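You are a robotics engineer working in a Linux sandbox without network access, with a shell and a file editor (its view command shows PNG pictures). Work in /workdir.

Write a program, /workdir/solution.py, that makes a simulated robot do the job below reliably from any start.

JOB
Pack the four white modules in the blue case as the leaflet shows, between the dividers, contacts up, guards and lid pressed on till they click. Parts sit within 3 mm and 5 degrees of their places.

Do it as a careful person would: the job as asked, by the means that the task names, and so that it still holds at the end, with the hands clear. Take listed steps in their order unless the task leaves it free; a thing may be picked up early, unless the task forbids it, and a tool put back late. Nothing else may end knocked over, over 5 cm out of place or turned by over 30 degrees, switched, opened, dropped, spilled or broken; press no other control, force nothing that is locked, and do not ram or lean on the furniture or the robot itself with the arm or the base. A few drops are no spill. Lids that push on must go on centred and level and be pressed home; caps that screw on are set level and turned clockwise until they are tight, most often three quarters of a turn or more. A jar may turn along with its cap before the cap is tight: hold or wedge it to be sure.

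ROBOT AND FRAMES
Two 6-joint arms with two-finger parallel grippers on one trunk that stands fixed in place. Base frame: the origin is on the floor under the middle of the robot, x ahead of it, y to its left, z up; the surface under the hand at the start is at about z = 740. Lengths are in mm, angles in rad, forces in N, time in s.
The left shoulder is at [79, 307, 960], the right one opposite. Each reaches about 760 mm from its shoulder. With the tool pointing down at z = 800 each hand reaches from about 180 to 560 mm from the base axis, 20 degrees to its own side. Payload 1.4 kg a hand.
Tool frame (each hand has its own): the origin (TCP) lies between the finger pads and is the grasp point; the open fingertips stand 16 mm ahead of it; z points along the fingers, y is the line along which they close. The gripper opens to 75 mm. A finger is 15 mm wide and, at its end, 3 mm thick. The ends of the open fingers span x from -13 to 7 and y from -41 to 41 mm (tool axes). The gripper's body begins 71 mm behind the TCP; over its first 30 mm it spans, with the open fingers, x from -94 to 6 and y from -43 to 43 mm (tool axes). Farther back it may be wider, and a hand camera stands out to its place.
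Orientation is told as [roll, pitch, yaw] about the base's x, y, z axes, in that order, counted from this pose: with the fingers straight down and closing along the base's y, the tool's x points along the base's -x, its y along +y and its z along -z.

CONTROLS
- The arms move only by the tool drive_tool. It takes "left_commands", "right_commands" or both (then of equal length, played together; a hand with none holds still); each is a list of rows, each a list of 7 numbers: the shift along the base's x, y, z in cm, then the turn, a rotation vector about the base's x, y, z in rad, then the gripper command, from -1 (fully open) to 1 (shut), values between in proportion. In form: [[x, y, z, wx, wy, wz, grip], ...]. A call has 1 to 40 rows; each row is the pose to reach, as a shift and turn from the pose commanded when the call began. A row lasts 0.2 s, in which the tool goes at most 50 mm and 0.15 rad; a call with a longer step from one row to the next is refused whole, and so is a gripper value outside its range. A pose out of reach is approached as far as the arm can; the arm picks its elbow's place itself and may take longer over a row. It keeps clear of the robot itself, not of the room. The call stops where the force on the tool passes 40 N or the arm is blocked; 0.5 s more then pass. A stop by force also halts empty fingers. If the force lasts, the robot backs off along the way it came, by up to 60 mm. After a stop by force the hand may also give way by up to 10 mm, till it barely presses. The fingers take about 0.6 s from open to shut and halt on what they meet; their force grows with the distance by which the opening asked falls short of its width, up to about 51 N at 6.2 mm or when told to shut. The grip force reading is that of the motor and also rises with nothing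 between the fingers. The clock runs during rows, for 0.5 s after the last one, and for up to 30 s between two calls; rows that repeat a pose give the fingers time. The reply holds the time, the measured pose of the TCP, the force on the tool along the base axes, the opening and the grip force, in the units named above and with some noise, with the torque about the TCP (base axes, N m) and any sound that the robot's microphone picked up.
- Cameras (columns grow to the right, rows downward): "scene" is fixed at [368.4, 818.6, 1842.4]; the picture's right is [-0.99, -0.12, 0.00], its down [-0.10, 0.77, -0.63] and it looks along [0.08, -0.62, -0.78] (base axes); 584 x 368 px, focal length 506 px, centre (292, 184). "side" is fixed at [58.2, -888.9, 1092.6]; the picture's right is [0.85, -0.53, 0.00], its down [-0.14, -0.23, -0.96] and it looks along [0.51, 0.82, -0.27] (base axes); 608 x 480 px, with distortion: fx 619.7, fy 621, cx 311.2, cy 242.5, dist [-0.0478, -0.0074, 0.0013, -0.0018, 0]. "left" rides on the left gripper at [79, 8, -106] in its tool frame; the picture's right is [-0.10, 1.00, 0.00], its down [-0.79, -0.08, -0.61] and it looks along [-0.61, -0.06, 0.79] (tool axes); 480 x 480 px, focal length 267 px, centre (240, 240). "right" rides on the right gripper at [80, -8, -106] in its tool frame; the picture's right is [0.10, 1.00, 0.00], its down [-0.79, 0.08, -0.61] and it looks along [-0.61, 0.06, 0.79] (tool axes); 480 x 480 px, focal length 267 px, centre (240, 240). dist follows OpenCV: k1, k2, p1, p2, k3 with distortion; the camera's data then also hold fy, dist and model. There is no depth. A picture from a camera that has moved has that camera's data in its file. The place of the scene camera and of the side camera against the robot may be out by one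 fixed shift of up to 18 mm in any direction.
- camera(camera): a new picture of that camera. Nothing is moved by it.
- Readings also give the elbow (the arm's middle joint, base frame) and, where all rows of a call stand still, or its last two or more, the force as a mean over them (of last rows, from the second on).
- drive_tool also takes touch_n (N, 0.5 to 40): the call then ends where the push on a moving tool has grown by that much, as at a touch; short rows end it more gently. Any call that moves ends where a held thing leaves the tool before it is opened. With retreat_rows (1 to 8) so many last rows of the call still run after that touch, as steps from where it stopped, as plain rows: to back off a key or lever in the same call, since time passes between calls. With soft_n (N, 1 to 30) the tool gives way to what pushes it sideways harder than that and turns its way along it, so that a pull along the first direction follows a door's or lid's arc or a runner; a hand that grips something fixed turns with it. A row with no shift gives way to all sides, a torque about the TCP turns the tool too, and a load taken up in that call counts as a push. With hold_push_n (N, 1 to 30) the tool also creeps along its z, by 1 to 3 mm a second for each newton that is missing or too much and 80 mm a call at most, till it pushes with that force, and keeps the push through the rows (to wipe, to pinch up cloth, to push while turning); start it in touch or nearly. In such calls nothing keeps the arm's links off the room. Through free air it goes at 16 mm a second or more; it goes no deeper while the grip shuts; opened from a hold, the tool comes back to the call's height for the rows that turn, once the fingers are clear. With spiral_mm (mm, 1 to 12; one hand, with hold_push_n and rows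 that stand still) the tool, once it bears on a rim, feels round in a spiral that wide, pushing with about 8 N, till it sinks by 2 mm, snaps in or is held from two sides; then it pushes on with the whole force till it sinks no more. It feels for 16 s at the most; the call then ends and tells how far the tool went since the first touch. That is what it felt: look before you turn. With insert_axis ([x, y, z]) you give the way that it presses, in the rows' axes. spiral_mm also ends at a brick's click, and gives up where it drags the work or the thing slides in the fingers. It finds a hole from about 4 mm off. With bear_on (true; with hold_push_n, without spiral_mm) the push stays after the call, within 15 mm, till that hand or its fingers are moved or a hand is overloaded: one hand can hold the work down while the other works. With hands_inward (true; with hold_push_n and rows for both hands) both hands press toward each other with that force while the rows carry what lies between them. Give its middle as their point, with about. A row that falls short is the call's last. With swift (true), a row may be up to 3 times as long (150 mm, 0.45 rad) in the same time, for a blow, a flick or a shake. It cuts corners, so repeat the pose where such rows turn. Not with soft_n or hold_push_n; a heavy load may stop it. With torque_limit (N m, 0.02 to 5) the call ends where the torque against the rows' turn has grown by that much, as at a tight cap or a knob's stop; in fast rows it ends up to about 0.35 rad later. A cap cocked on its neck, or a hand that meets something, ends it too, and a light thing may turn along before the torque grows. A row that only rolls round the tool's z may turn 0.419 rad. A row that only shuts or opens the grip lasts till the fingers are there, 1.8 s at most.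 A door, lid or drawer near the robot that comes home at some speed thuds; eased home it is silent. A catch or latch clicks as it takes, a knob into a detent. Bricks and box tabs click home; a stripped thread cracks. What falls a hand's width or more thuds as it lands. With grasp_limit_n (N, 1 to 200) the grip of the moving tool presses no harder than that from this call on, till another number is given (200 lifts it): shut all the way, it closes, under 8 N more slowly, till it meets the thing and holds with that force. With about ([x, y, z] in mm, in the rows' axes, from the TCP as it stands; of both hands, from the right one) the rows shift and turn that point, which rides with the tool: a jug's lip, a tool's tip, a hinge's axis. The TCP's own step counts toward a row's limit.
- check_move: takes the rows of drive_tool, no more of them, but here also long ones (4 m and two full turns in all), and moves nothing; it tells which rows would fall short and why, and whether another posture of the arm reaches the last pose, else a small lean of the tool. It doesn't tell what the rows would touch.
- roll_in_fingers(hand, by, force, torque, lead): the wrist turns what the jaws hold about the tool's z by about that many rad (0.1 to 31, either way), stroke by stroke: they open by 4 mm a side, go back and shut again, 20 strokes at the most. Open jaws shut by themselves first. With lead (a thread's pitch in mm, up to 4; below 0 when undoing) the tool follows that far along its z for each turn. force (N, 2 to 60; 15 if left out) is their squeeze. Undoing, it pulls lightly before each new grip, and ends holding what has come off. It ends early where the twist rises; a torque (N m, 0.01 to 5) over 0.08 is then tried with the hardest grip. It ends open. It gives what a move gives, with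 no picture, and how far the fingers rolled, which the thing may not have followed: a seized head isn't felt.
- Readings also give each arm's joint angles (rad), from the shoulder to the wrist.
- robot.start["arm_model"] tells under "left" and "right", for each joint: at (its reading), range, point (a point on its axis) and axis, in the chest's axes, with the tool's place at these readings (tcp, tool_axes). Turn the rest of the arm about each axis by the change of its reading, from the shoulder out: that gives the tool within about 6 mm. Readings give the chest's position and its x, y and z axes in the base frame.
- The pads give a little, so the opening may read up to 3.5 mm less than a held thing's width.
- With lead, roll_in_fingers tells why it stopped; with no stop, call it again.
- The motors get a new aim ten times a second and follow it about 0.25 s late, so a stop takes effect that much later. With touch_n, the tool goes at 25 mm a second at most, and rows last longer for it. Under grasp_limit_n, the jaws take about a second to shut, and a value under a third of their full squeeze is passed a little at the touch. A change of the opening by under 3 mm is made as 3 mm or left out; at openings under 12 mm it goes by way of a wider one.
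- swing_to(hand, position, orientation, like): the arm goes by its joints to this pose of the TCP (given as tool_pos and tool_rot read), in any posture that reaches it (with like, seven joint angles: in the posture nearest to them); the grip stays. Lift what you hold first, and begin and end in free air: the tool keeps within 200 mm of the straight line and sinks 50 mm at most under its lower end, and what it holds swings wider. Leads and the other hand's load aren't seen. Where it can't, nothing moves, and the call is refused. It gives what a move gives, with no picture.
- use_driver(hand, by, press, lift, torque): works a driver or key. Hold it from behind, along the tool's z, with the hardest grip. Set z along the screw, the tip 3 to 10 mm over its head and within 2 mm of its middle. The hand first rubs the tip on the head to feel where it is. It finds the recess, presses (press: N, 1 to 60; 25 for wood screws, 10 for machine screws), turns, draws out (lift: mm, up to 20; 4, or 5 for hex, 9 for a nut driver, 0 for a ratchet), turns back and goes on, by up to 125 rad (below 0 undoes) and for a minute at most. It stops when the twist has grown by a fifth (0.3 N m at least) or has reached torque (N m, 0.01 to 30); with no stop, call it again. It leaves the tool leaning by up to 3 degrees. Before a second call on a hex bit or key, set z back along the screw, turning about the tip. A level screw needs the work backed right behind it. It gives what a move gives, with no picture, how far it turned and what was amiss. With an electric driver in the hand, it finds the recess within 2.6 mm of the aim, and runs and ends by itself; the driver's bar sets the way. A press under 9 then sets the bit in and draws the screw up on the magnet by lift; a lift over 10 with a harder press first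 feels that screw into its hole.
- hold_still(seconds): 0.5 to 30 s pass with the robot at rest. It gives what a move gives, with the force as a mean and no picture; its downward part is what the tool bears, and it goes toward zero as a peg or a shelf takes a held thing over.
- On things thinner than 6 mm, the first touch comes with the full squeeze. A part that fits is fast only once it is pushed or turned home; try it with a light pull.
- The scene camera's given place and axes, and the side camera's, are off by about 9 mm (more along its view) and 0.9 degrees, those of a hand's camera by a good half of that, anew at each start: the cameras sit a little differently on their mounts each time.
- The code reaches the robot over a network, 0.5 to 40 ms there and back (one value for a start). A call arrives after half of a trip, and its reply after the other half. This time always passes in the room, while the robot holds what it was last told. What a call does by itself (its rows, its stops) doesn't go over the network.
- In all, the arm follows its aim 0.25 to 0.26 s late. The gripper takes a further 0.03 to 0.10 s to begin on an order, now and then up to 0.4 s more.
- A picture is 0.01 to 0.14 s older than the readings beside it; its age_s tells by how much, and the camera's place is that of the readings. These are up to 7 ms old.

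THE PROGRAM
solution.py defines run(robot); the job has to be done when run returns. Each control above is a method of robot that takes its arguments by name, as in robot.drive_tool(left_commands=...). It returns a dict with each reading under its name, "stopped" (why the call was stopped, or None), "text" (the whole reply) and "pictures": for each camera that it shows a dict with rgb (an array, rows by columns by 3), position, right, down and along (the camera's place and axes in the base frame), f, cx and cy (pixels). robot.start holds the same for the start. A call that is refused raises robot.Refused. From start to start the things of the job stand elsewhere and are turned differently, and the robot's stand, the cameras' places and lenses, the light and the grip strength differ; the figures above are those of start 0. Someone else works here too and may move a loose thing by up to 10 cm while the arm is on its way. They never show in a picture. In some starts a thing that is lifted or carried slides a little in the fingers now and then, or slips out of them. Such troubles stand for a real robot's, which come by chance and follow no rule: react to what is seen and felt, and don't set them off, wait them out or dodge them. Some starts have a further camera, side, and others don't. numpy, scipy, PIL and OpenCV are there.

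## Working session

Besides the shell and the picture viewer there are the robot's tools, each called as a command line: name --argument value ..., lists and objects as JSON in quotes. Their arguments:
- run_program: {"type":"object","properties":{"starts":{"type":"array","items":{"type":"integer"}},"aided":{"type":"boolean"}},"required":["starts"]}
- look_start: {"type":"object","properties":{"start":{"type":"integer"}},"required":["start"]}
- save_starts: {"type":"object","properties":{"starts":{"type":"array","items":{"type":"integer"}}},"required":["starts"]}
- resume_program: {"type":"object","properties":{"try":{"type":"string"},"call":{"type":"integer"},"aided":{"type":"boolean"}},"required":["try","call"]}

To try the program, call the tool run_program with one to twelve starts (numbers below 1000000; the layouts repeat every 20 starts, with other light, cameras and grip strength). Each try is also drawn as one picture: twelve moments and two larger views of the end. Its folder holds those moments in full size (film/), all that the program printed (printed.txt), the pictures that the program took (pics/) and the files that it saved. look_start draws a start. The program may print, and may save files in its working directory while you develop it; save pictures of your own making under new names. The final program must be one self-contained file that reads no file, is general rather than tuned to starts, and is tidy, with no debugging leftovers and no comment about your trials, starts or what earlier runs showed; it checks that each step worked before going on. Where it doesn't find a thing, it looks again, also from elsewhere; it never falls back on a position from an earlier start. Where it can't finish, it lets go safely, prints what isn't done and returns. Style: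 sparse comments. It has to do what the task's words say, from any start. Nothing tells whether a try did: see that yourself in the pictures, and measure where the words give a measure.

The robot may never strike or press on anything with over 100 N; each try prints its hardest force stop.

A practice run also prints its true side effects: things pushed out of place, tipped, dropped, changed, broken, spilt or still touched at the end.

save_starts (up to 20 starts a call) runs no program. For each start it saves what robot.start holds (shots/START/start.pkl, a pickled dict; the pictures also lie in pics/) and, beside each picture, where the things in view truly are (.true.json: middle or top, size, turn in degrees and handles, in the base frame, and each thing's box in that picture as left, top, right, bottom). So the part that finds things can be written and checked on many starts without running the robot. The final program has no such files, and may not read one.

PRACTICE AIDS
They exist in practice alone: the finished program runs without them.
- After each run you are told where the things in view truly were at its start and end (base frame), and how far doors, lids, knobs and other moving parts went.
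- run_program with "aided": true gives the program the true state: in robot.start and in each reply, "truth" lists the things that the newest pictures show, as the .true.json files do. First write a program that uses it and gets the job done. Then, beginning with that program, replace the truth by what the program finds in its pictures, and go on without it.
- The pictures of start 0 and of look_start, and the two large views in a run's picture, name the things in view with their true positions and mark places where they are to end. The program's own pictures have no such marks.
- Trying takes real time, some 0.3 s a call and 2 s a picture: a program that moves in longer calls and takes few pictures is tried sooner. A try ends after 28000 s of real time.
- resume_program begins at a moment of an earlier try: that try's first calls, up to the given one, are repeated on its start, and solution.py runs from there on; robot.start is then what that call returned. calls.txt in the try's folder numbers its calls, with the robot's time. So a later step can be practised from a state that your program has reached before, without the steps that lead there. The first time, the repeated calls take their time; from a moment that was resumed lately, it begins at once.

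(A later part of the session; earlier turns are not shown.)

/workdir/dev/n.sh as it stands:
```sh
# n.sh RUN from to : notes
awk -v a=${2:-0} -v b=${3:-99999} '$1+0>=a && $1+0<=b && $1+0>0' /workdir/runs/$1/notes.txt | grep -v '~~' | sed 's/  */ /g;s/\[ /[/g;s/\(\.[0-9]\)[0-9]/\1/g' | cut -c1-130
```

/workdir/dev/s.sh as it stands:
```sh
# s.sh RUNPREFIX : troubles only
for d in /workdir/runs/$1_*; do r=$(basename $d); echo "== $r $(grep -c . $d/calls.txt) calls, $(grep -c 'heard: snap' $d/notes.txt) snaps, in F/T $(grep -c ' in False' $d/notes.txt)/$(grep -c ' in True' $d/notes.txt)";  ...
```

```bash
cd /workdir && bash dev/s.sh 019 150 9
```

```text
== 019_start40 824 calls, 4 snaps, in F/T 1/17
419 STOPPED stopped in row 7 (right hand): the held thing left the tool; the commanded pose is now the measured one
419 MISHAP the right arm did not get to its aim
421 DROPPED module [444.0 -362.6 788.2]
566 MISHAP the guard is not seen in the fingers
685 STOPPED stopped in row 4 (left hand): the force on the tool passed its limit at 41 N (the readings are from after the stop); t
685 MISHAP the left arm did not get to its aim
714 MISHAP the guard is not seen in the fingers
== 019_start43 123 calls, 0 snaps, in F/T 0/0
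116 TEXT left hand out of reach, approached as far as the arm can: row 23 (row 23: the arm would meet the other arm; short by 11.0
116 MISHAP the left arm did not get to its aim
117 TEXT left hand out of reach, approached as far as the arm can: row 1 (row 1: the arm would meet the other arm; short by 6.0 mm
117 MISHAP the left arm did not get to its aim
120 TEXT left hand out of reach, approached as far as the arm can: row 5 (row 5: the arm would meet the other arm; short by 3.0 mm
120 MISHAP the left arm did not get to its aim
121 TEXT left hand out of reach, approached as far as the arm can: row 1 (row 1: the arm would meet the other arm; short by 7.0 mm
121 MISHAP the left arm did not get to its aim
122 TEXT left hand out of reach, approached as far as the arm can: row 1 (row 1: the arm would meet the other arm; short by 8.0 mm
== 019_start45 696 calls, 5 snaps, in F/T 0/14
== 019_start46 105 calls, 0 snaps, in F/T 0/0
== 019_start47 758 calls, 5 snaps, in F/T 0/14
47 MISHAP the guard is not where it was
83 STOPPED stopped in row 36 (left hand): the held thing left the tool; the commanded pose is now the measured one
83 MISHAP the left arm did not get to its aim
83 DROPPED guard [477.4 373.8 796.2]
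== 019_start49 711 calls, 5 snaps, in F/T 0/14
533 STOPPED stopped in row 12 (left hand): the held thing left the tool; the commanded pose is now the measured one
533 MISHAP the left arm did not get to its aim
533 DROPPED guard [493.8 242.8 833.2]
632 MISHAP the right arm cannot reach its aim
== 019_start51 862 calls, 5 snaps, in F/T 3/15
46 MISHAP the guard is not where it was
628 STOPPED stopped in row 4 (left hand): the arm was blocked; the commanded pose is now the measured one
628 MISHAP the left arm did not get to its aim
== 019_start52 113 calls, 0 snaps, in F/T 0/0
55 STOPPED stopped in row 16 (left hand): the held thing left the tool; the commanded pose is now the measured one
55 TEXT heard: thud
55 MISHAP the left arm did not get to its aim
55 DROPPED guard [417.5 57.6 827.1]
108 TEXT left hand out of reach, approached as far as the arm can: row 3 (row 3: the arm would meet the other arm; short by 4.0 mm
108 MISHAP the left arm did not get to its aim
109 TEXT left hand out of reach, approached as far as the arm can: row 1 (row 1: the arm would meet the other arm; short by 11.0 m
109 MISHAP the left arm did not get to its aim
110 TEXT left hand out of reach, approached as far as the arm can: row 1 (row 1: the arm would meet the other arm; short by 11.0 m
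== 019_start53 669 calls, 5 snaps, in F/T 0/14
28 MISHAP the guard is not where it was
== 019_start55 110 calls, 0 snaps, in F/T 0/0
110 MISHAP there is no way to bring the case within reach
== 019_start57 1471 calls, 3 snaps, in F/T 24/17
493 MISHAP the module does not go in
751 MISHAP the lid is not where it was
916 MISHAP the lid does not go in
== 019_start58 216 calls, 0 snaps, in F/T 0/1
148 STOPPED stopped in row 4 (left hand): the held thing left the tool; the commanded pose is now the measured one
148 MISHAP the left arm did not get to its aim
148 DROPPED long divider [708.5 152.5 849.3]
216 MISHAP a long divider cannot be found
```

```bash
cd /workdir; ls; wc -l src/*.py; ls dev; cat src/a_math.py src/d_arm.py
```

```text
dev
pics
runs
shots
solution.py
src
start0
view
   70 src/a_math.py
   98 src/b_shapes.py
  260 src/c_vision.py
  175 src/d_arm.py
  147 src/e_filter.py
  165 src/f_hand.py
  127 src/g_world.py
  140 src/h_plans.py
  320 src/i_job.py
 1502 total
an1.py
an2.py
an3.py
base0.py
base1.py
build.py
cal_case.pkl
cal_guard.pkl
cal_lid.pkl
cal_module.pkl
cal_rack.pkl
calib.py
data.py
ed.py
fake.py
geo.py
jl.py
kd.pkl
kin.py
layouts.py
lib.py
mont.py
n.sh
old.py
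plot.py
rec.py
replay.py
s.sh
sh.py
shapes0.py
src17
t1.py
t10.py
t11.py
t2.py
t3.py
t4.py
t5.py
t6.py
t7.py
t8.py
t9.py
tx.py
vis0.py
x1.py
x2.py
zoom.py
"""Packs four modules in the transit case: dividers, modules, guards, lid."""
import collections
import functools
import itertools
import re

import cv2
import numpy as np
from scipy.linalg import block_diag
from scipy.spatial import ConvexHull
from scipy.spatial.transform import Rotation

TABLE = 740.0
DOWN = np.diag([-1.0, 1.0, -1.0])
norm = np.linalg.norm


class Mishap(Exception):
    """A step did not go as it should."""


def turn(vector):
    return cv2.Rodrigues(np.array(vector, float))[0]


def turn_vector(matrix):
    return Rotation.from_matrix(matrix).as_rotvec()


def pose(position=(0, 0, 0), axes=np.eye(3)):
    out = np.eye(4)
    out[:3, :3], out[:3, 3] = axes, position
    return out


def flat_pose(x, y, yaw, z=TABLE):
    return pose((x, y, z), turn((0, 0, yaw)))


def above(t, height):
    return pose((0, 0, height)) @ t


def twist(v):
    return pose(v[:3], turn(v[3:]))


def untwist(t):
    return np.r_[t[:3, 3], turn_vector(t[:3, :3])]


def inv(t):
    return pose(-t[:3, :3].T @ t[:3, 3], t[:3, :3].T)


def adjoint(t):
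    axes = t[:3, :3]
    return np.block([[axes, np.cross(t[:3, 3], axes.T).T], [np.zeros((3, 3)), axes]])


def apply(t, points):
    return np.asarray(points, float) @ t[:3, :3].T + t[:3, 3]


def yaw_of(t):
    return np.arctan2(t[1, 0], t[0, 0])


def wrap(angle, period=2 * np.pi):
    return (angle + period / 2) % period - period / 2
JOINTS = [0, 1, 3, 4, 5, 6]
MASSES = np.array([1.5, 1.0, 0.5, 0.4, 0.8])
USUAL_LOAD = np.array([0, 10, 5, 0, 0, 0])
LAG = np.array([5, 24, 11, 16, 16, 14]) * 1e-3
BACKLASH = np.array([2.0, 0.5, 0.5, 1.0, 2.0, 1.2]) * 1e-3


class Linkage:
    """Geometry of one arm, set out with all joints at zero."""

    def __init__(self, start, side):
        model, hand = start['arm_model'][side], 1 if side == 'left' else -1
        self.limits = np.array(model['range'])[JOINTS] + (0.07, -0.07)
        self.limits[2, 0] = 0.5
        self.base = np.round(np.add(start['chest position'], model['point'][0]))
        outline = np.cumsum([0, 41 + 20j, 264, 245 - 60j, 74, 0])
        self.points = self.base + np.c_[outline.imag, np.zeros(6), outline.real]
        self.axes = np.array([(0, 0, -hand), (0, 1, 0), (0, 1, 0), (0, 1, 0), (-hand, 0, 0), (0, 1, 0)], float)
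        self.wrist = np.array([-44, 0, -166.3])
        self.tip = pose(self.points[5], turn((hand * np.pi / 2, 0, 0))) @ pose(-self.wrist)
        self.shoulder, self.links = self.base[2] + outline[1], np.diff(outline[1:5])

    def chain(self, q):
        """Tool pose, and each joint's point and axis."""
        t, points, axes = np.eye(4), [], []
        for point, axis, angle in zip(self.points, self.axes, q):
            points.append(apply(t, point))
            axes.append(t[:3, :3] @ axis)
            r = turn(axis * angle)
            t = t @ pose(point - r @ point, r)
        return t @ self.tip, np.array(points), np.array(axes)

    def allows(self, q, margin=0.0):
        return (q > self.limits[:, 0] + margin).all() and (q < self.limits[:, 1] - margin).all()

    def solve(self, tool, margin=0.0):
        """Joint angles for a tool pose, elbow up; None where it is out of reach."""
        wrist = apply(tool, self.wrist) - (self.base[0], self.base[1], 0)
        heading = np.arctan2(wrist[1], wrist[0])
        axes = turn((0, 0, -heading)) @ tool[:3, :3]
        pitch = np.arctan2(axes[0, 2], axes[2, 2]) % (2 * np.pi)
        upper, fore, last = self.links
        span = wrist[2] + 1j * np.hypot(*wrist[:2]) - self.shoulder - last * np.exp(1j * pitch)
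        cos = (abs(span) ** 2 - abs(upper) ** 2 - abs(fore) ** 2) / (2 * abs(upper) * abs(fore))
        if abs(cos) > 1:
            return None
        elbow = np.arccos(cos) - np.angle(fore / upper)
        shoulder = np.angle(span / (upper + fore * np.exp(1j * elbow)))
        swing = np.arccos(np.clip(axes[1, 2] * self.tip[1, 2], -1, 1))
        rest = (turn((0, pitch, 0)) @ turn(self.axes[4] * swing)).T @ axes @ self.tip[:3, :3].T
        roll = np.arctan2(rest[0, 2], rest[0, 0]) * self.axes[5, 1]
        q = np.array([heading * self.axes[0, 2], shoulder, elbow, pitch - shoulder - elbow, swing, roll])
        return q if self.allows(q, margin) else None

    def slopes(self, q, point):
        """Motion of a point that rides with the tool, and the tool's turn, for each joint."""
        _, points, axes = self.chain(q)
        return np.vstack([np.cross(axes, point - points).T, axes.T])

    def load(self, q):
        """Torque of the arm's own weight about each joint, N m."""
        tool, points, axes = self.chain(q)
        centres = np.vstack([(points[1:3] + points[2:4]) / 2, points[3:5], apply(tool, (-30, 0, -100))])
        borne = np.triu(np.ones((6, 5)), -1) * MASSES
        levers = borne @ centres - borne.sum(1)[:, None] * points
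        return 9.81e-3 * (levers[:, 0] * axes[:, 1] - levers[:, 1] * axes[:, 0])


class Drive:
    """Moves an arm by its joints, and learns how far each of them trails its command."""

    def __init__(self, robot, side):
        self.robot, self.side, self.linkage = robot, side, Linkage(robot.start, side)
        self.grip, self.slack, self.other, self.adrift, self.clicks = -1.0, np.zeros(6), None, True, 0
        self.q = np.array(robot.start[side + '_joint angles'])[JOINTS]
        self.read(robot.start)
        self.command = self.q.copy()
        self.trail = np.c_[np.zeros(6), LAG, np.zeros(6), np.zeros(6)]
        self.doubt = np.array([np.diag(np.array([0.004, 0.3 * lag, 0.001, 0.001]) ** 2) for lag in LAG])
        self.kick = np.full((6, 2), 1.25)

    def read(self, reply):
        """Takes the joint angles that agree best with their own readings and with that of the tool."""
        side = self.side
        q = np.array(reply[side + '_joint angles'])[JOINTS]
        tool, scale = self.linkage.chain(q)[0], np.repeat([0.12, 1e-3], 3)
        axes = Rotation.from_euler('xyz', reply[side + '_tool_rot']).as_matrix() @ DOWN
        error = np.r_[reply[side + '_tool_pos'] - tool[:3, 3], turn_vector(axes @ tool[:3, :3].T)] / scale
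        slopes = self.linkage.slopes(q, tool[:3, 3]) / scale[:, None]
        q = q + np.linalg.solve(slopes.T @ slopes + np.eye(6) / 3e-4 ** 2, slopes.T @ error)
        self.slack = np.clip(self.slack - (q - self.q), -BACKLASH, BACKLASH)
        self.q, self.width = q, reply[side + '_gripper_width']

    def call(self, control, **details):
        try:
            reply = getattr(self.robot, control)(**details)
        except self.robot.Refused as refusal:
            self.adrift = True
            raise Mishap(f'a move of the {self.side} arm was refused') from refusal
        self.read(reply)
        self.other.read(reply)
        self.reply = reply
        self.clicks += len(re.findall('snap|click', ' '.join(re.findall('heard.*', reply['text']))))
        if reply['stopped'] or 'out of reach' in reply['text']:
            self.command, self.adrift = self.q.copy(), True
            self.other.adrift |= bool(reply['stopped'])
            raise Mishap(f'the {self.side} arm did not get to its aim')

    def features(self, q, ways):
        load = self.linkage.load(q) - USUAL_LOAD
        return np.c_[np.ones(6), ways, load, ways * load * (0, 1, 1, 0, 0, 0)]

    def lead(self, q, ways):
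        """Command that leaves the joints at q when they arrive moving these ways (0: at rest)."""
        return q + (self.features(q, ways) * self.trail).sum(1)

    def anchor(self):
        """Commands the present pose outright, so that the steps which follow start from a known command."""
        self.command, self.adrift = self.q.copy(), False
        tool = self.linkage.chain(self.command)[0]
        angles = Rotation.from_matrix(tool[:3, :3] @ DOWN).as_euler('xyz')
        self.call('swing_to', hand=self.side, position=tool[:3, 3].tolist(), orientation=angles.tolist(),
                  like=np.insert(self.command, 2, 0).tolist())

    def play(self, commands, grip=None, **options):
        self.grip = self.grip if grip is None else grip
        rows, pending = [(self.command, self.linkage.chain(self.command)[0])], list(commands)
        while pending:
            (before, last), tool = rows[-1], self.linkage.chain(pending[0])[0]
            step = untwist(inv(last) @ tool)
            excess = max(norm(step[:3]) / 46, norm(step[3:]) / 0.14, np.abs(pending[0] - before).max() / 0.14)
            if excess > 1:
                pending.insert(0, before + (pending[0] - before) / np.ceil(excess))
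            else:
                rows.append((pending.pop(0), tool))
        origin = rows.pop(0)[1]
        for first in range(0, len(rows), 40):
            part = [[*((t[:3, 3] - origin[:3, 3]) / 10).tolist(), *turn_vector(t[:3, :3] @ origin[:3, :3].T).tolist(),
                     float(self.grip)] for _, t in rows[first:first + 40]]
            self.command, origin = rows[first + len(part) - 1]
            self.call('drive_tool', **{self.side + '_commands': part}, **options)

    def follow(self, path, free=True):
        """Runs through joint poses; in free air the landing refines what is known of the friction."""
        path = np.array([self.q, *path])
        steps = np.diff(path, axis=0)
        ways, run, commands = np.zeros(6), np.zeros(6), []
        for k, step in enumerate(steps):
            ahead = path[min(k + 3, len(steps))] - path[k]
            now = np.where(np.abs(ahead) > 0.002, np.sign(np.where(np.abs(step) > 0.002, step, ahead)), ways)
            if (now != ways).any():
                commands.append(self.lead(path[k], now))
            run = np.where(now == ways, run, 0) + np.abs(step)
            ways = now
            commands.append(self.lead(path[k + 1], ways))
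        self.play(commands + commands[-1:])
        if free and not self.adrift:
            features = self.features(self.q, ways)
            surprise = self.command - self.lead(self.q, ways)
            self.doubt[:, 0, 0] += (0.001 * np.minimum(np.abs(steps).sum(), 1)) ** 2
            for j in np.flatnonzero((run > 0.015) & ((self.q - path[0]) * ways > 0.005) & (np.abs(surprise) < 0.04)):
                gain = self.doubt[j] @ features[j] / (features[j] @ self.doubt[j] @ features[j] + 0.002 ** 2)
                self.trail[j] += gain * surprise[j]
                self.doubt[j] -= np.outer(gain, features[j] @ self.doubt[j])

    def nudge(self, change, rest):
        """Small steps of single joints: a short pulse beyond their friction. The others keep their rest."""
        ways, before = np.sign(change), self.q
        rest = np.where(ways, self.lead(before, np.zeros(6)), rest)
        rows, sides = np.arange(6), (ways > 0).astype(int)
        friction = self.lead(before, ways) - self.lead(before, np.zeros(6))
        self.play([rest, rest + friction * self.kick[rows, sides] + 1.4 * change, rest + change])
        short = np.abs(change) - (self.q - before) * ways
        self.kick[rows, sides] += np.where(ways, np.clip(1.2 * short / self.trail[:, 1], -0.25, 0.25), 0)
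        self.kick = np.clip(self.kick, 0.6, 3)
```

```bash
cd /workdir; cat src/f_hand.py
```

```text
SAFE = TABLE + 95
SHOULDER = np.eye(6)[1]
STIFFNESS = np.array([80, 80, 80, 10, 10, 10]) * 1e3
HAND_BALLS = np.array([(-44, 0, -88, 75), (-48, 0, -150, 55), (97, 0, -125, 36), (-15, 0, -35, 55), (0, 0, 0, 42)])


def tool_pose(position, yaw=0.0, lean=0.0):
    return pose(position, turn((0, 0, yaw)) @ turn((0, -lean, 0)) @ DOWN)


def gap(balls, others):
    return (norm(balls[:, None, :3] - others[:, :3], axis=2) - balls[:, None, 3] - others[:, 3]).min()


class Hand(Arm):
    """An arm's moves, with whatever it holds."""

    def __init__(self, robot, side, filter_):
        super().__init__(robot, side, filter_)
        self.held = None
        self.home = self.linkage.solve(tool_pose((250, 1.2 * self.linkage.base[1], 960)))

    def holds(self):
        width = HOLDS[self.held.shape].width
        return max(width - 4, 0.4 * width) < self.width < width + 11

    def cargo(self):
        return apply(self.held.local, self.held.shape.box) if self.held else np.zeros((1, 3))

    def lowest(self, q):
        return apply(self.tool(q), np.vstack([hand_shape(75).corners, self.cargo()]))[:, 2].min()

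    def balls(self, q):
        tool, joints, _ = self.linkage.chain(q + self.bias(q))
        links = np.vstack([np.linspace(joints[k], joints[k + 1], 5) for k in (1, 2, 3)])
        return np.vstack([np.c_[links, np.full(len(links), 50)], np.c_[apply(tool, HAND_BALLS[:, :3]), HAND_BALLS[:, 3]],
                          np.c_[apply(tool, self.cargo()), np.full(len(self.cargo()), 10)]])

    def lever(self, q):
        """Drop of the tool for each radian of the shoulder."""
        return -self.linkage.slopes(q, self.linkage.chain(q)[0][:3, 3])[2, 1]

    def upward(self, q, height):
        """Joint poses straight up from q; where the reach ends, the shoulder alone lifts on."""
        tool, path, count = self.tool(q), [q], max(1, int(np.ceil(height / 10)))
        for k in range(1, count + 1):
            step = self.solve(above(tool, height * k / count), -0.03)
            path.append(path[-1] - SHOULDER * height / count / self.lever(path[-1]) if step is None else step)
        return path

    def on_arc(self, tool, height):
        """The pose from which the shoulder alone lowers the tool by that height to this one."""
        q = self.reach(tool)
        return self.tool(q - SHOULDER * height / self.lever(q))

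    def reach(self, tool):
        q = self.solve(tool)
        if q is None:
            raise Mishap(f'the {self.side} arm cannot reach its aim')
        return q

    def raised(self, q):
        for _ in range(2):
            q = q - SHOULDER * max(0, SAFE - self.lowest(q)) / self.lever(q)
        return q

    def travel(self, goal):
        """Up, across at a safe height and down; the other arm makes room first."""
        up, down = (self.upward(q, SAFE - self.lowest(q)) if self.lowest(q) < SAFE - 3 else [q] for q in (self.q, goal))
        span = down[-1] - up[-1]
        count = int(np.ceil(np.abs(span * (1, 1, 1, 0.7, 0.7, 0.7)).max() / (0.05 if self.held else 0.07))) + 1
        shares = (1 - np.cos(np.pi * np.arange(1, count + 1) / count)) / 2
        path = up[1:] + [self.raised(up[-1] + share * span) for share in shares] + down[-2::-1]
        self.make_room(path)
        self.follow(path)

    def make_room(self, path):
        other = self.other
        balls = other.balls(other.q)
        if np.abs(other.q - other.home).max() > 0.2 and min(gap(self.balls(q), balls) for q in path) < 10:
            other.travel(other.home)

    def go(self, tool, height=0, free=True):
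        """To a tool pose or so far over it: in a line if that is near, else over everything."""
        goal = self.upward(self.reach(tool), height)[-1]
        tool = self.tool(goal)
        shift = tool[:3, 3] - self.pose[:3, 3]
        if norm(shift[:2]) > 30 or norm(turn_vector(tool[:3, :3] @ self.pose[:3, :3].T)) > 0.25:
            return self.travel(goal)
        path = np.linspace(self.q, goal, int(norm(shift) / 8) + 3)[1:]
        places = np.linspace(self.pose[:3, 3], tool[:3, 3], len(path) + 1)[1:]
        line = [self.solve(pose(place, self.tool(q)[:3, :3])) for place, q in zip(places, path)]
        self.follow([q for q in line[:-1] if q is not None] + [goal], free=free)

    def rise(self, height):
        self.follow(self.upward(self.q, height)[1:], free=False)

    def open_to(self, opening):
        self.play([self.command] * 2, grip=float(np.clip(1 - opening / 37.5, -1, 1)))

    def close(self, force):
        for _ in range(4):
            before = self.width
            self.play([self.command] * 2, grip=1.0, grasp_limit_n=force)
            if abs(self.width - before) < 1:
                return

    def align(self, aim, point, tolerance, clear=-9.0):
        """Nudges the wrist till the shoulder's arc leads a point of the tool down to where the aim has it."""
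        joints, rest = [1, 3, 4, 5], self.lead(self.q, np.zeros(6))
        for _ in range(7):
            here, lever = apply(self.pose, point), self.lever(self.q)
            slopes = self.linkage.slopes(self.q + self.bias(self.q), here)[[0, 1, 2, 5]][:, joints]
            error = np.r_[apply(aim, point) - here, turn_vector(aim[:3, :3] @ self.pose[:3, :3].T)[2]]
            change = np.zeros(6)
            change[joints] = np.linalg.solve(slopes, error)
            if change[1] * lever < clear:
                change = SHOULDER * (change[1] - (clear + 2) / lever)
            else:
                change *= np.abs(change) * (0, 0, 0, 280, 200, 100) > tolerance
            if not change.any():
                return
            self.nudge(np.clip(change, -0.03, 0.03), rest)
            rest = self.command

    def sink(self, height, point, force=3.0):
        """Lowers a point of the tool by the shoulder alone; False if it meets more than that force."""
        command = np.where(SHOULDER, self.lead(self.q, SHOULDER) - 0.008, self.lead(self.q, np.zeros(6)))
        for _ in range(8):
            short, lever = apply(self.pose, point)[2] - height, self.lever(self.q)
            room = force * lever / STIFFNESS[1] + self.lead(self.q, SHOULDER)[1] - command[1]
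            if short < 0.6 or room < 0.002:
                break
            steps = np.linspace(command, command + SHOULDER * min(max(short / lever, 0.003), room), 3)
            command = steps[-1]
            self.play(steps)
        return apply(self.pose, point)[2] - height < 1.5

    def bear(self, q, ways, force, point):
        """Goes to q, with what more it takes for a point of the tool to exert this force."""
        slopes = self.linkage.slopes(q, apply(self.linkage.chain(q)[0], point))
        command = self.lead(q, ways) + force @ slopes[:3] / STIFFNESS
        self.play([*np.linspace(self.command, command, 4)[1:], command])

    def push(self, force, point):
        self.bear(self.q, np.array([0, 1, 1, 0, 0, 0]), np.array([0, 0, -force]), point)

    def feed(self, tool, height, point, most, aside=(0, 0)):
        """Moves straight up or down to that height over a tool pose, leaning harder where it sticks."""
        base, level, force = self.solve(tool, -0.06), apply(tool, point)[2], 0
        way = np.sign(level + height - apply(self.pose, point)[2])
        while base is not None and force <= most:
            now = apply(self.pose, point)[2] - level
            step = min(way * (height - now), 14)
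            if step < 0.8:
                return True
            here, there = (self.upward(base, now + way * part)[-1] for part in (0, step))
            ways = np.sign(there - here) * (np.abs(there - here) > 2e-4 * step)
            self.bear(there, ways, force * np.r_[aside, way], point)
            if way * (apply(self.pose, point)[2] - level - now) < 0.5 * step:
                force += 3 + force // 4
        return False

    def relax(self):
        self.play(np.linspace(self.command, self.lead(self.q, np.zeros(6)), 4)[1:])
```

```bash
cd /workdir; cat src/i_job.py
```

```text
LOOKOUTS = [((270, 170, 970), 0, 0.05), ((350, 170, 1030), 0, 0.4), ((340, 500, 1030), 0.2, 0.4),
            ((260, 500, 970), 0.15, 0.05)]
LID_PLACE = pose((0, 0, 37))


class Handling(World):
    """Finding, taking and moving things on the bench."""

    def look_out(self, hand, lookout, shift=(0, 0, 0)):
        position, yaw, lean = lookout
        side = np.sign(hand.linkage.base[1])
        hand.go(tool_pose(np.add(position, shift) * (1, side, 1), side * yaw, lean))
        view = self.snap(hand)
        self.find_ends(view)
        return view

    def calibrate(self):
        for hand in self.hands:
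            hand.anchor()
        for hand in self.hands:
            views = [View(self.robot.start['pictures'][hand.side], np.eye(4))]
            for lookout in LOOKOUTS[::-1] * 2:
                views.append(self.look_out(hand, lookout))
                if len(views) > 2 and self.find_fingers(hand, views):
                    break
            else:
                raise Mishap(f'the {hand.side} camera does not show its fingers')

    def missing(self):
        return [thing for thing in self.things if thing.parent is None and not (thing.known and thing.sightings > 1)]

    def survey(self):
        """Looks round, from other places each time, till everything has been seen twice."""
        def detour(option):
            hand, ((x, y, _), _, lean) = option
            middle = (x + 50 + 300 * lean, y * np.sign(hand.linkage.base[1]))
            return min(norm(thing.pose[:2, 3] - middle) for thing in self.missing()) + 300 * bool(hand.held)

        for shift in ((0, 0, 0), (40, 50, -30), (20, -50, 20), (70, 0, -60)):
            options = list(itertools.product(self.hands, LOOKOUTS))
            while options and self.missing():
                hand, lookout = options.pop(options.index(min(options, key=detour)))
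                view = self.look_out(hand, lookout, shift)
                self.study(view)
                if lookout is LOOKOUTS[0] and self.front is None:
                    self.find_front(view)
        if self.missing():
            raise Mishap(f'a {self.missing()[0].shape.name} cannot be found')

    def look(self, hands, roots):
        """Verdicts on these things and what they hold; one camera that finds a thing is enough."""
        verdicts = {}
        for view in [self.snap(hand) for hand in hands][::-1]:
            for thing, verdict in self.measure(view, roots).items():
                verdicts[thing] = verdicts.get(thing) if verdict is None else verdict or bool(verdicts.get(thing))
        return verdicts

    def landmarks(self, thing):
        others = [other for other in self.known([thing.root]) if other.parent is None]
        return [thing.root, *sorted(others, key=lambda other: norm(other.pose[:3, 3] - thing.pose[:3, 3]))[:2]]

    def hover(self, hand, thing, grasp, height):
        """Goes over a grasp and checks that the thing is still there."""
        hand.go(thing.pose @ grasp, height)
        if not self.look([hand], self.landmarks(thing))[thing]:
            thing.root.known = False
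            hand.rise(70)
            self.study(self.snap(hand), [thing.root.shape])
            raise Mishap(f'the {thing.shape.name} is not where it was')

    def pick(self, plan):
        hand, thing, hold = plan.hand, plan.thing, HOLDS[plan.thing.shape]
        hand.grip = 1 - (hold.width + 24) / 37.5
        for height in (35, 14):
            self.hover(hand, thing, plan.grasp, hold.depth + height)
        aim, source, rest = thing.pose @ plan.grasp, thing.parent, thing.local
        hand.go(hand.on_arc(aim, 3))
        hand.align(aim, TIP, 0.8)
        hand.sink(apply(aim, TIP)[2], TIP)
        note('pick error', untwist(inv(aim) @ hand.pose))
        hand.relax()
        hand.close(10 if source is self.rack else hold.force)
        offset = untwist(inv(hand.pose) @ thing.pose @ plan.grip) * (1, 0, 1, 0, 1, 0)
        thing.put(hand, twist(offset) @ inv(plan.grip), SLID)
        hand.held = thing
        if not hand.holds() or source is self.rack and not hand.feed(hand.pose, 16, TIP, 18, aside=hand.pose[:2, 2]):
            note('width', hand.width)
            self.release(hand, source, rest, SEATED if source else 2 * SHIFTED)
            raise Mishap(f'the {thing.shape.name} did not come with the fingers')
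        if source is self.rack:
            hand.relax()
            hand.close(hold.force)

    def release(self, hand, parent, local, spread):
        thing, hand.held = hand.held, None
        thing.put(parent, local, spread)
        hand.relax()
        hand.open_to(HOLDS[thing.shape].width + 16)
        hand.rise(HOLDS[thing.shape].depth + 25)

    def release_on_bench(self, hand):
        t = hand.held.pose
        self.release(hand, None, flat_pose(*t[:2, 3], yaw_of(t)), 2 * SHIFTED)

    def put_down(self, hand, goal):
        thing = hand.held
        hand.go(goal @ inv(thing.local), 20)
        self.look([hand], self.landmarks(thing))
        hand.go(goal @ inv(thing.local), 4)
        hand.sink(TABLE - 3, thing.local[:3, 3], force=2)
        self.release_on_bench(hand)
        self.look([hand], self.landmarks(thing))

    def set_aside(self, thing, route=None):
        plan = plan_carry(self, [thing], free_spots(self, thing, route), TILTING)
        if plan is None:
            raise Mishap(f'there is no way to set a {thing.shape.name} aside')
        note('ASIDE', thing, plan.hand.side, thing.pose[:2, 3], plan.goal[:2, 3], turn_vector(plan.grasp[:3, :3] @ DOWN))
        self.pick(plan)
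        self.put_down(plan.hand, plan.goal)

    def drag(self, plan):
        hand, route = plan.hand, plan.goal
        start = inv(flat_pose(*route[0])) @ hand.pose
        path = [hand.solve(flat_pose(*place) @ start) for place in route[1:]]
        path = [q for q in path if q is not None]
        hand.make_room(path)
        hand.follow(path, free=False)

    def fetch_case(self):
        """Slides the case to where both arms reach it, its long side toward the robot."""
        case, nearest = self.case, max(self.front + 66, 345)
        goals = [(nearest + x, y, np.pi / 2 + yaw, x / 100 + (y * (nearest + x - 300) / 3500) ** 2 + abs(yaw))
                 for x in (0, 20) for y in (-45, -25, -5, 15, 35) for yaw in (0, -0.15, 0.15)]
        walls = [((x, y, 39), yaw) for x in (0, 35, -35, 70, -70) for y in (51.9, -51.9) for yaw in (0, np.pi)]
        walls += [((x, y, 39), yaw) for y in (0, 33, -33) for x in (101.7, -101.7) for yaw in (np.pi / 2, -np.pi / 2)]
        grips = [grip_pose(tip, yaw, lean) for lean in (0, 0.2, -0.2, 0.4) for tip, yaw in walls]
        for _ in range(12):
            if (-12 < case.pose[0, 3] - nearest < 35 and abs(case.pose[1, 3] + 5) < 55
                    and abs(wrap(yaw_of(case.pose) - np.pi / 2, np.pi)) < 0.25):
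                return
            plan, blockers = plan_slide(self, case, goals, grips, 27)
            note('SLIDE', plan.hand.side, plan.goal[[0, 7, -1]], blockers)
            if blockers:
                self.set_aside(blockers[0], plan.goal)
                continue
            self.pick(plan)
            self.drag(plan)
            self.release_on_bench(plan.hand)
            plan.hand.rise(50)
            self.study(self.snap(plan.hand), [CASE])
            self.survey()
        raise Mishap('the case cannot be brought within reach')

    def fetch_lid(self):
        """Draws the lid closer by its handle."""
        lid, far = self.lid, np.sign(self.lid.pose[0, 1])
        way = lid.pose[:2, 1] * far
        places = [lid.pose[:2, 3] - pull * way + (0, y) for pull in np.arange(30, 260, 15) for y in (0, -25, 25)]
        goals = [(*p, yaw_of(lid.pose), abs(min(norm(p - h.linkage.base[:2]) for h in self.hands) - 440) / 50)
                 for p in places]
        grips = [grip_pose((0, far * (22 + 18 * np.tan(lean)), 46), far * np.pi / 2, lean)
                 for lean in (0.3, 0.45, 0.6, 0.7, 0.8, 0.9)]
        plan, _ = plan_slide(self, lid, goals, grips, 36)
        hand = plan.hand
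        note('RAKE', plan.goal[[0, 7, -1]], turn_vector(plan.grasp[:3, :3] @ DOWN))
        hand.grip = 1 - 36 / 37.5
        self.hover(hand, lid, plan.grasp, 40)
        aim = lid.pose @ plan.grasp
        hand.go(aim, 4)
        hand.sink(apply(aim, TIP)[2], TIP)
        self.drag(plan)
        hand.go(pose(np.r_[12 * way, 6]) @ hand.pose, free=False)
        hand.rise(60)
        lid.put(None, pose(np.r_[12 * way, 0]) @ flat_pose(*plan.goal[-1]), 3 * SHIFTED)
        self.study(self.snap(hand), [LID])
        self.survey()


class Job(Handling):
    """The packing itself."""

    def post_watcher(self, hand, tools):
        """Brings the other hand's camera to where it sees the case beside the working hand."""
        watcher, target = hand.other, apply(self.case.pose, (0, 0, 55))
        balls = np.vstack([hand.balls(q) for q in [hand.q, *map(hand.solve, tools)] if q is not None])
        x, y, z = apply(inv(watcher.camera.pose), target)
        if gap(watcher.balls(watcher.q), balls) < 10 or abs(y / z + 0.38) > 0.12 or abs(x / z) > 0.25:
            q = plan_watch(watcher, target, balls)
            note('watch', q)
            watcher.travel(watcher.home if q is None else q)

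    def inspect(self, hand, jolt=0.2):
        """Both cameras measure the held thing against the case."""
        thing = hand.held
        thing.loosen(jolt * SLID)
        self.case.loosen(0.5 * jolt * SHIFTED)
        verdicts = self.look([hand, hand.other], [self.case, thing])
        if not verdicts[self.case]:
            self.case.known = False
            raise Mishap('the case is not where it was')
        if not verdicts[thing] or not hand.holds():
            raise Mishap(f'the {thing.shape.name} is not seen in the fingers')

    def seat(self, hand, parent, local):
        thing, entries = hand.held, HOLDS[hand.held.shape].entries

        def aim(height):
            return above(parent.pose @ local, height) @ inv(thing.local)

        def heights():
            return apply(inv(parent.pose @ local) @ thing.pose, thing.shape.box[::2])[:, 2]

        def error():
            return untwist(inv(parent.pose @ local) @ thing.pose) * [1, 1, 1, 1e3, 1e3, 1e3]

        hand.go(aim(entries[0]), 22)
        self.post_watcher(hand, [aim(0)])
        self.inspect(hand, 1)
        note('hover', error())
        hand.clicks = 0
        for entry in entries:
            for _ in range(4):
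                hand.go(hand.on_arc(aim(entry), 6), free=entry == entries[0])
                hand.align(aim(entry), thing.local[:3, 3], 1.0, clear=3)
                for _ in range(3):
                    self.inspect(hand)
                    before = thing.pose
                    note('near', error())
                    hand.align(aim(entry), thing.local[:3, 3], 0.5, clear=2)
                    if norm(thing.pose[:2, 3] - before[:2, 3]) < 1.5:
                        break
                hand.sink((parent.pose @ local)[2, 3] + entry + 2.5, thing.local[:3, 3])
                hand.align(aim(entry), thing.local[:3, 3], 0.5, clear=0)
                note('aligned', error())
                hand.sink((parent.pose @ local)[2, 3] + entry - 6, thing.local[:3, 3])
                self.inspect(hand, 1)
                note('in', heights().max() < entry - 2, error())
                if heights().max() < entry - 2:
                    break
            else:
                raise Mishap(f'the {thing.shape.name} does not go in')
        hand.feed(aim(0), 0, thing.local[:3, 3], 12)
        note('down', error())
        for force in (5, 10, 15, 20, 25, 30):
            hand.push(force, apply(thing.local, (0, 0, thing.shape.height)))
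            note('push', force, error(), hand.reply[hand.side + '_force'])
            if hand.clicks if thing.shape in (GUARD, LID) else heights().max() < 1 or force >= 15:
                break
        self.inspect(hand, 1)
        note('pushed', hand.clicks, error())
        self.release(hand, parent, local, SEATED)
        self.case.loosen(SHIFTED)
        verdicts = self.look([hand, hand.other], [self.case])
        note('seated', verdicts[thing], error())

    def pack(self, shape, parent, place):
        hand = next((hand for hand in self.hands if hand.held), None)
        if hand is None:
            things = [thing for thing in self.known() if thing.shape is shape and thing.parent in (None, self.rack)]
            for _ in range(4):
                plan = plan_carry(self, things, [parent.pose @ place @ half for half in HALVES], HOLDS[shape].slants)
                if plan:
                    break
                self.fetch_case()
                self.fetch_lid() if shape is LID else self.set_aside(things[0])
            else:
                raise Mishap(f'no hand can take a {shape.name} to its place')
            note('PACK', shape.name, plan.hand.side, plan.thing.pose[:3, 3], turn_vector(plan.grasp[:3, :3] @ DOWN))
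            self.pick(plan)
            hand = plan.hand
        thing = hand.held
        ways = [(hand.solve(parent.pose @ place @ half @ inv(thing.local)), place @ half) for half in HALVES]
        ways = [(abs(q[5]), local) for q, local in ways if q is not None]
        if not ways:
            raise Mishap(f'the {shape.name} cannot be brought to its place')
        self.seat(hand, parent, min(ways, key=lambda way: way[0])[1])
        return thing

    def regain(self):
        """Frees the arms after a mishap and finds what has gone astray."""
        for hand in self.hands:
            if hand.held and not hand.holds():
                thing, hand.held = hand.held, None
                note('DROPPED', thing, thing.pose[:3, 3])
                thing.put(None, flat_pose(*thing.pose[:2, 3], yaw_of(thing.pose)), LYING)
                thing.known = False
            elif hand.held is self.case:
                self.release_on_bench(hand)
            if hand.adrift:
                hand.rise(25)
                hand.anchor()
        self.survey()

    def attempt(self, step, *details):
        for left in range(5, -1, -1):
            try:
                self.regain()
                return step(*details)
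            except Mishap as mishap:
                note('MISHAP', mishap)
                if not left or 'cannot be found' in str(mishap):
                    raise

    def work(self):
        self.calibrate()
        self.attempt(self.fetch_case)
        for y in (14.4, -14.4):
            self.attempt(self.pack, LONG, self.case, pose((0, y, 4.5)))
        self.attempt(self.pack, CROSS, self.case, flat_pose(0, 0, np.pi / 2, 4.5))
        modules = [self.attempt(self.pack, MODULE, self.case, pose((x, y, 3))) for x in (49.5, -49.5) for y in (33.2, -33.2)]
        for module in modules:
            self.attempt(self.pack, GUARD, module, pose((0, 0, 52.7)))
        self.attempt(self.pack, LID, self.case, LID_PLACE)
        for hand in self.hands:
            hand.travel(hand.home)


def run(robot):
    Job(robot).work()
```

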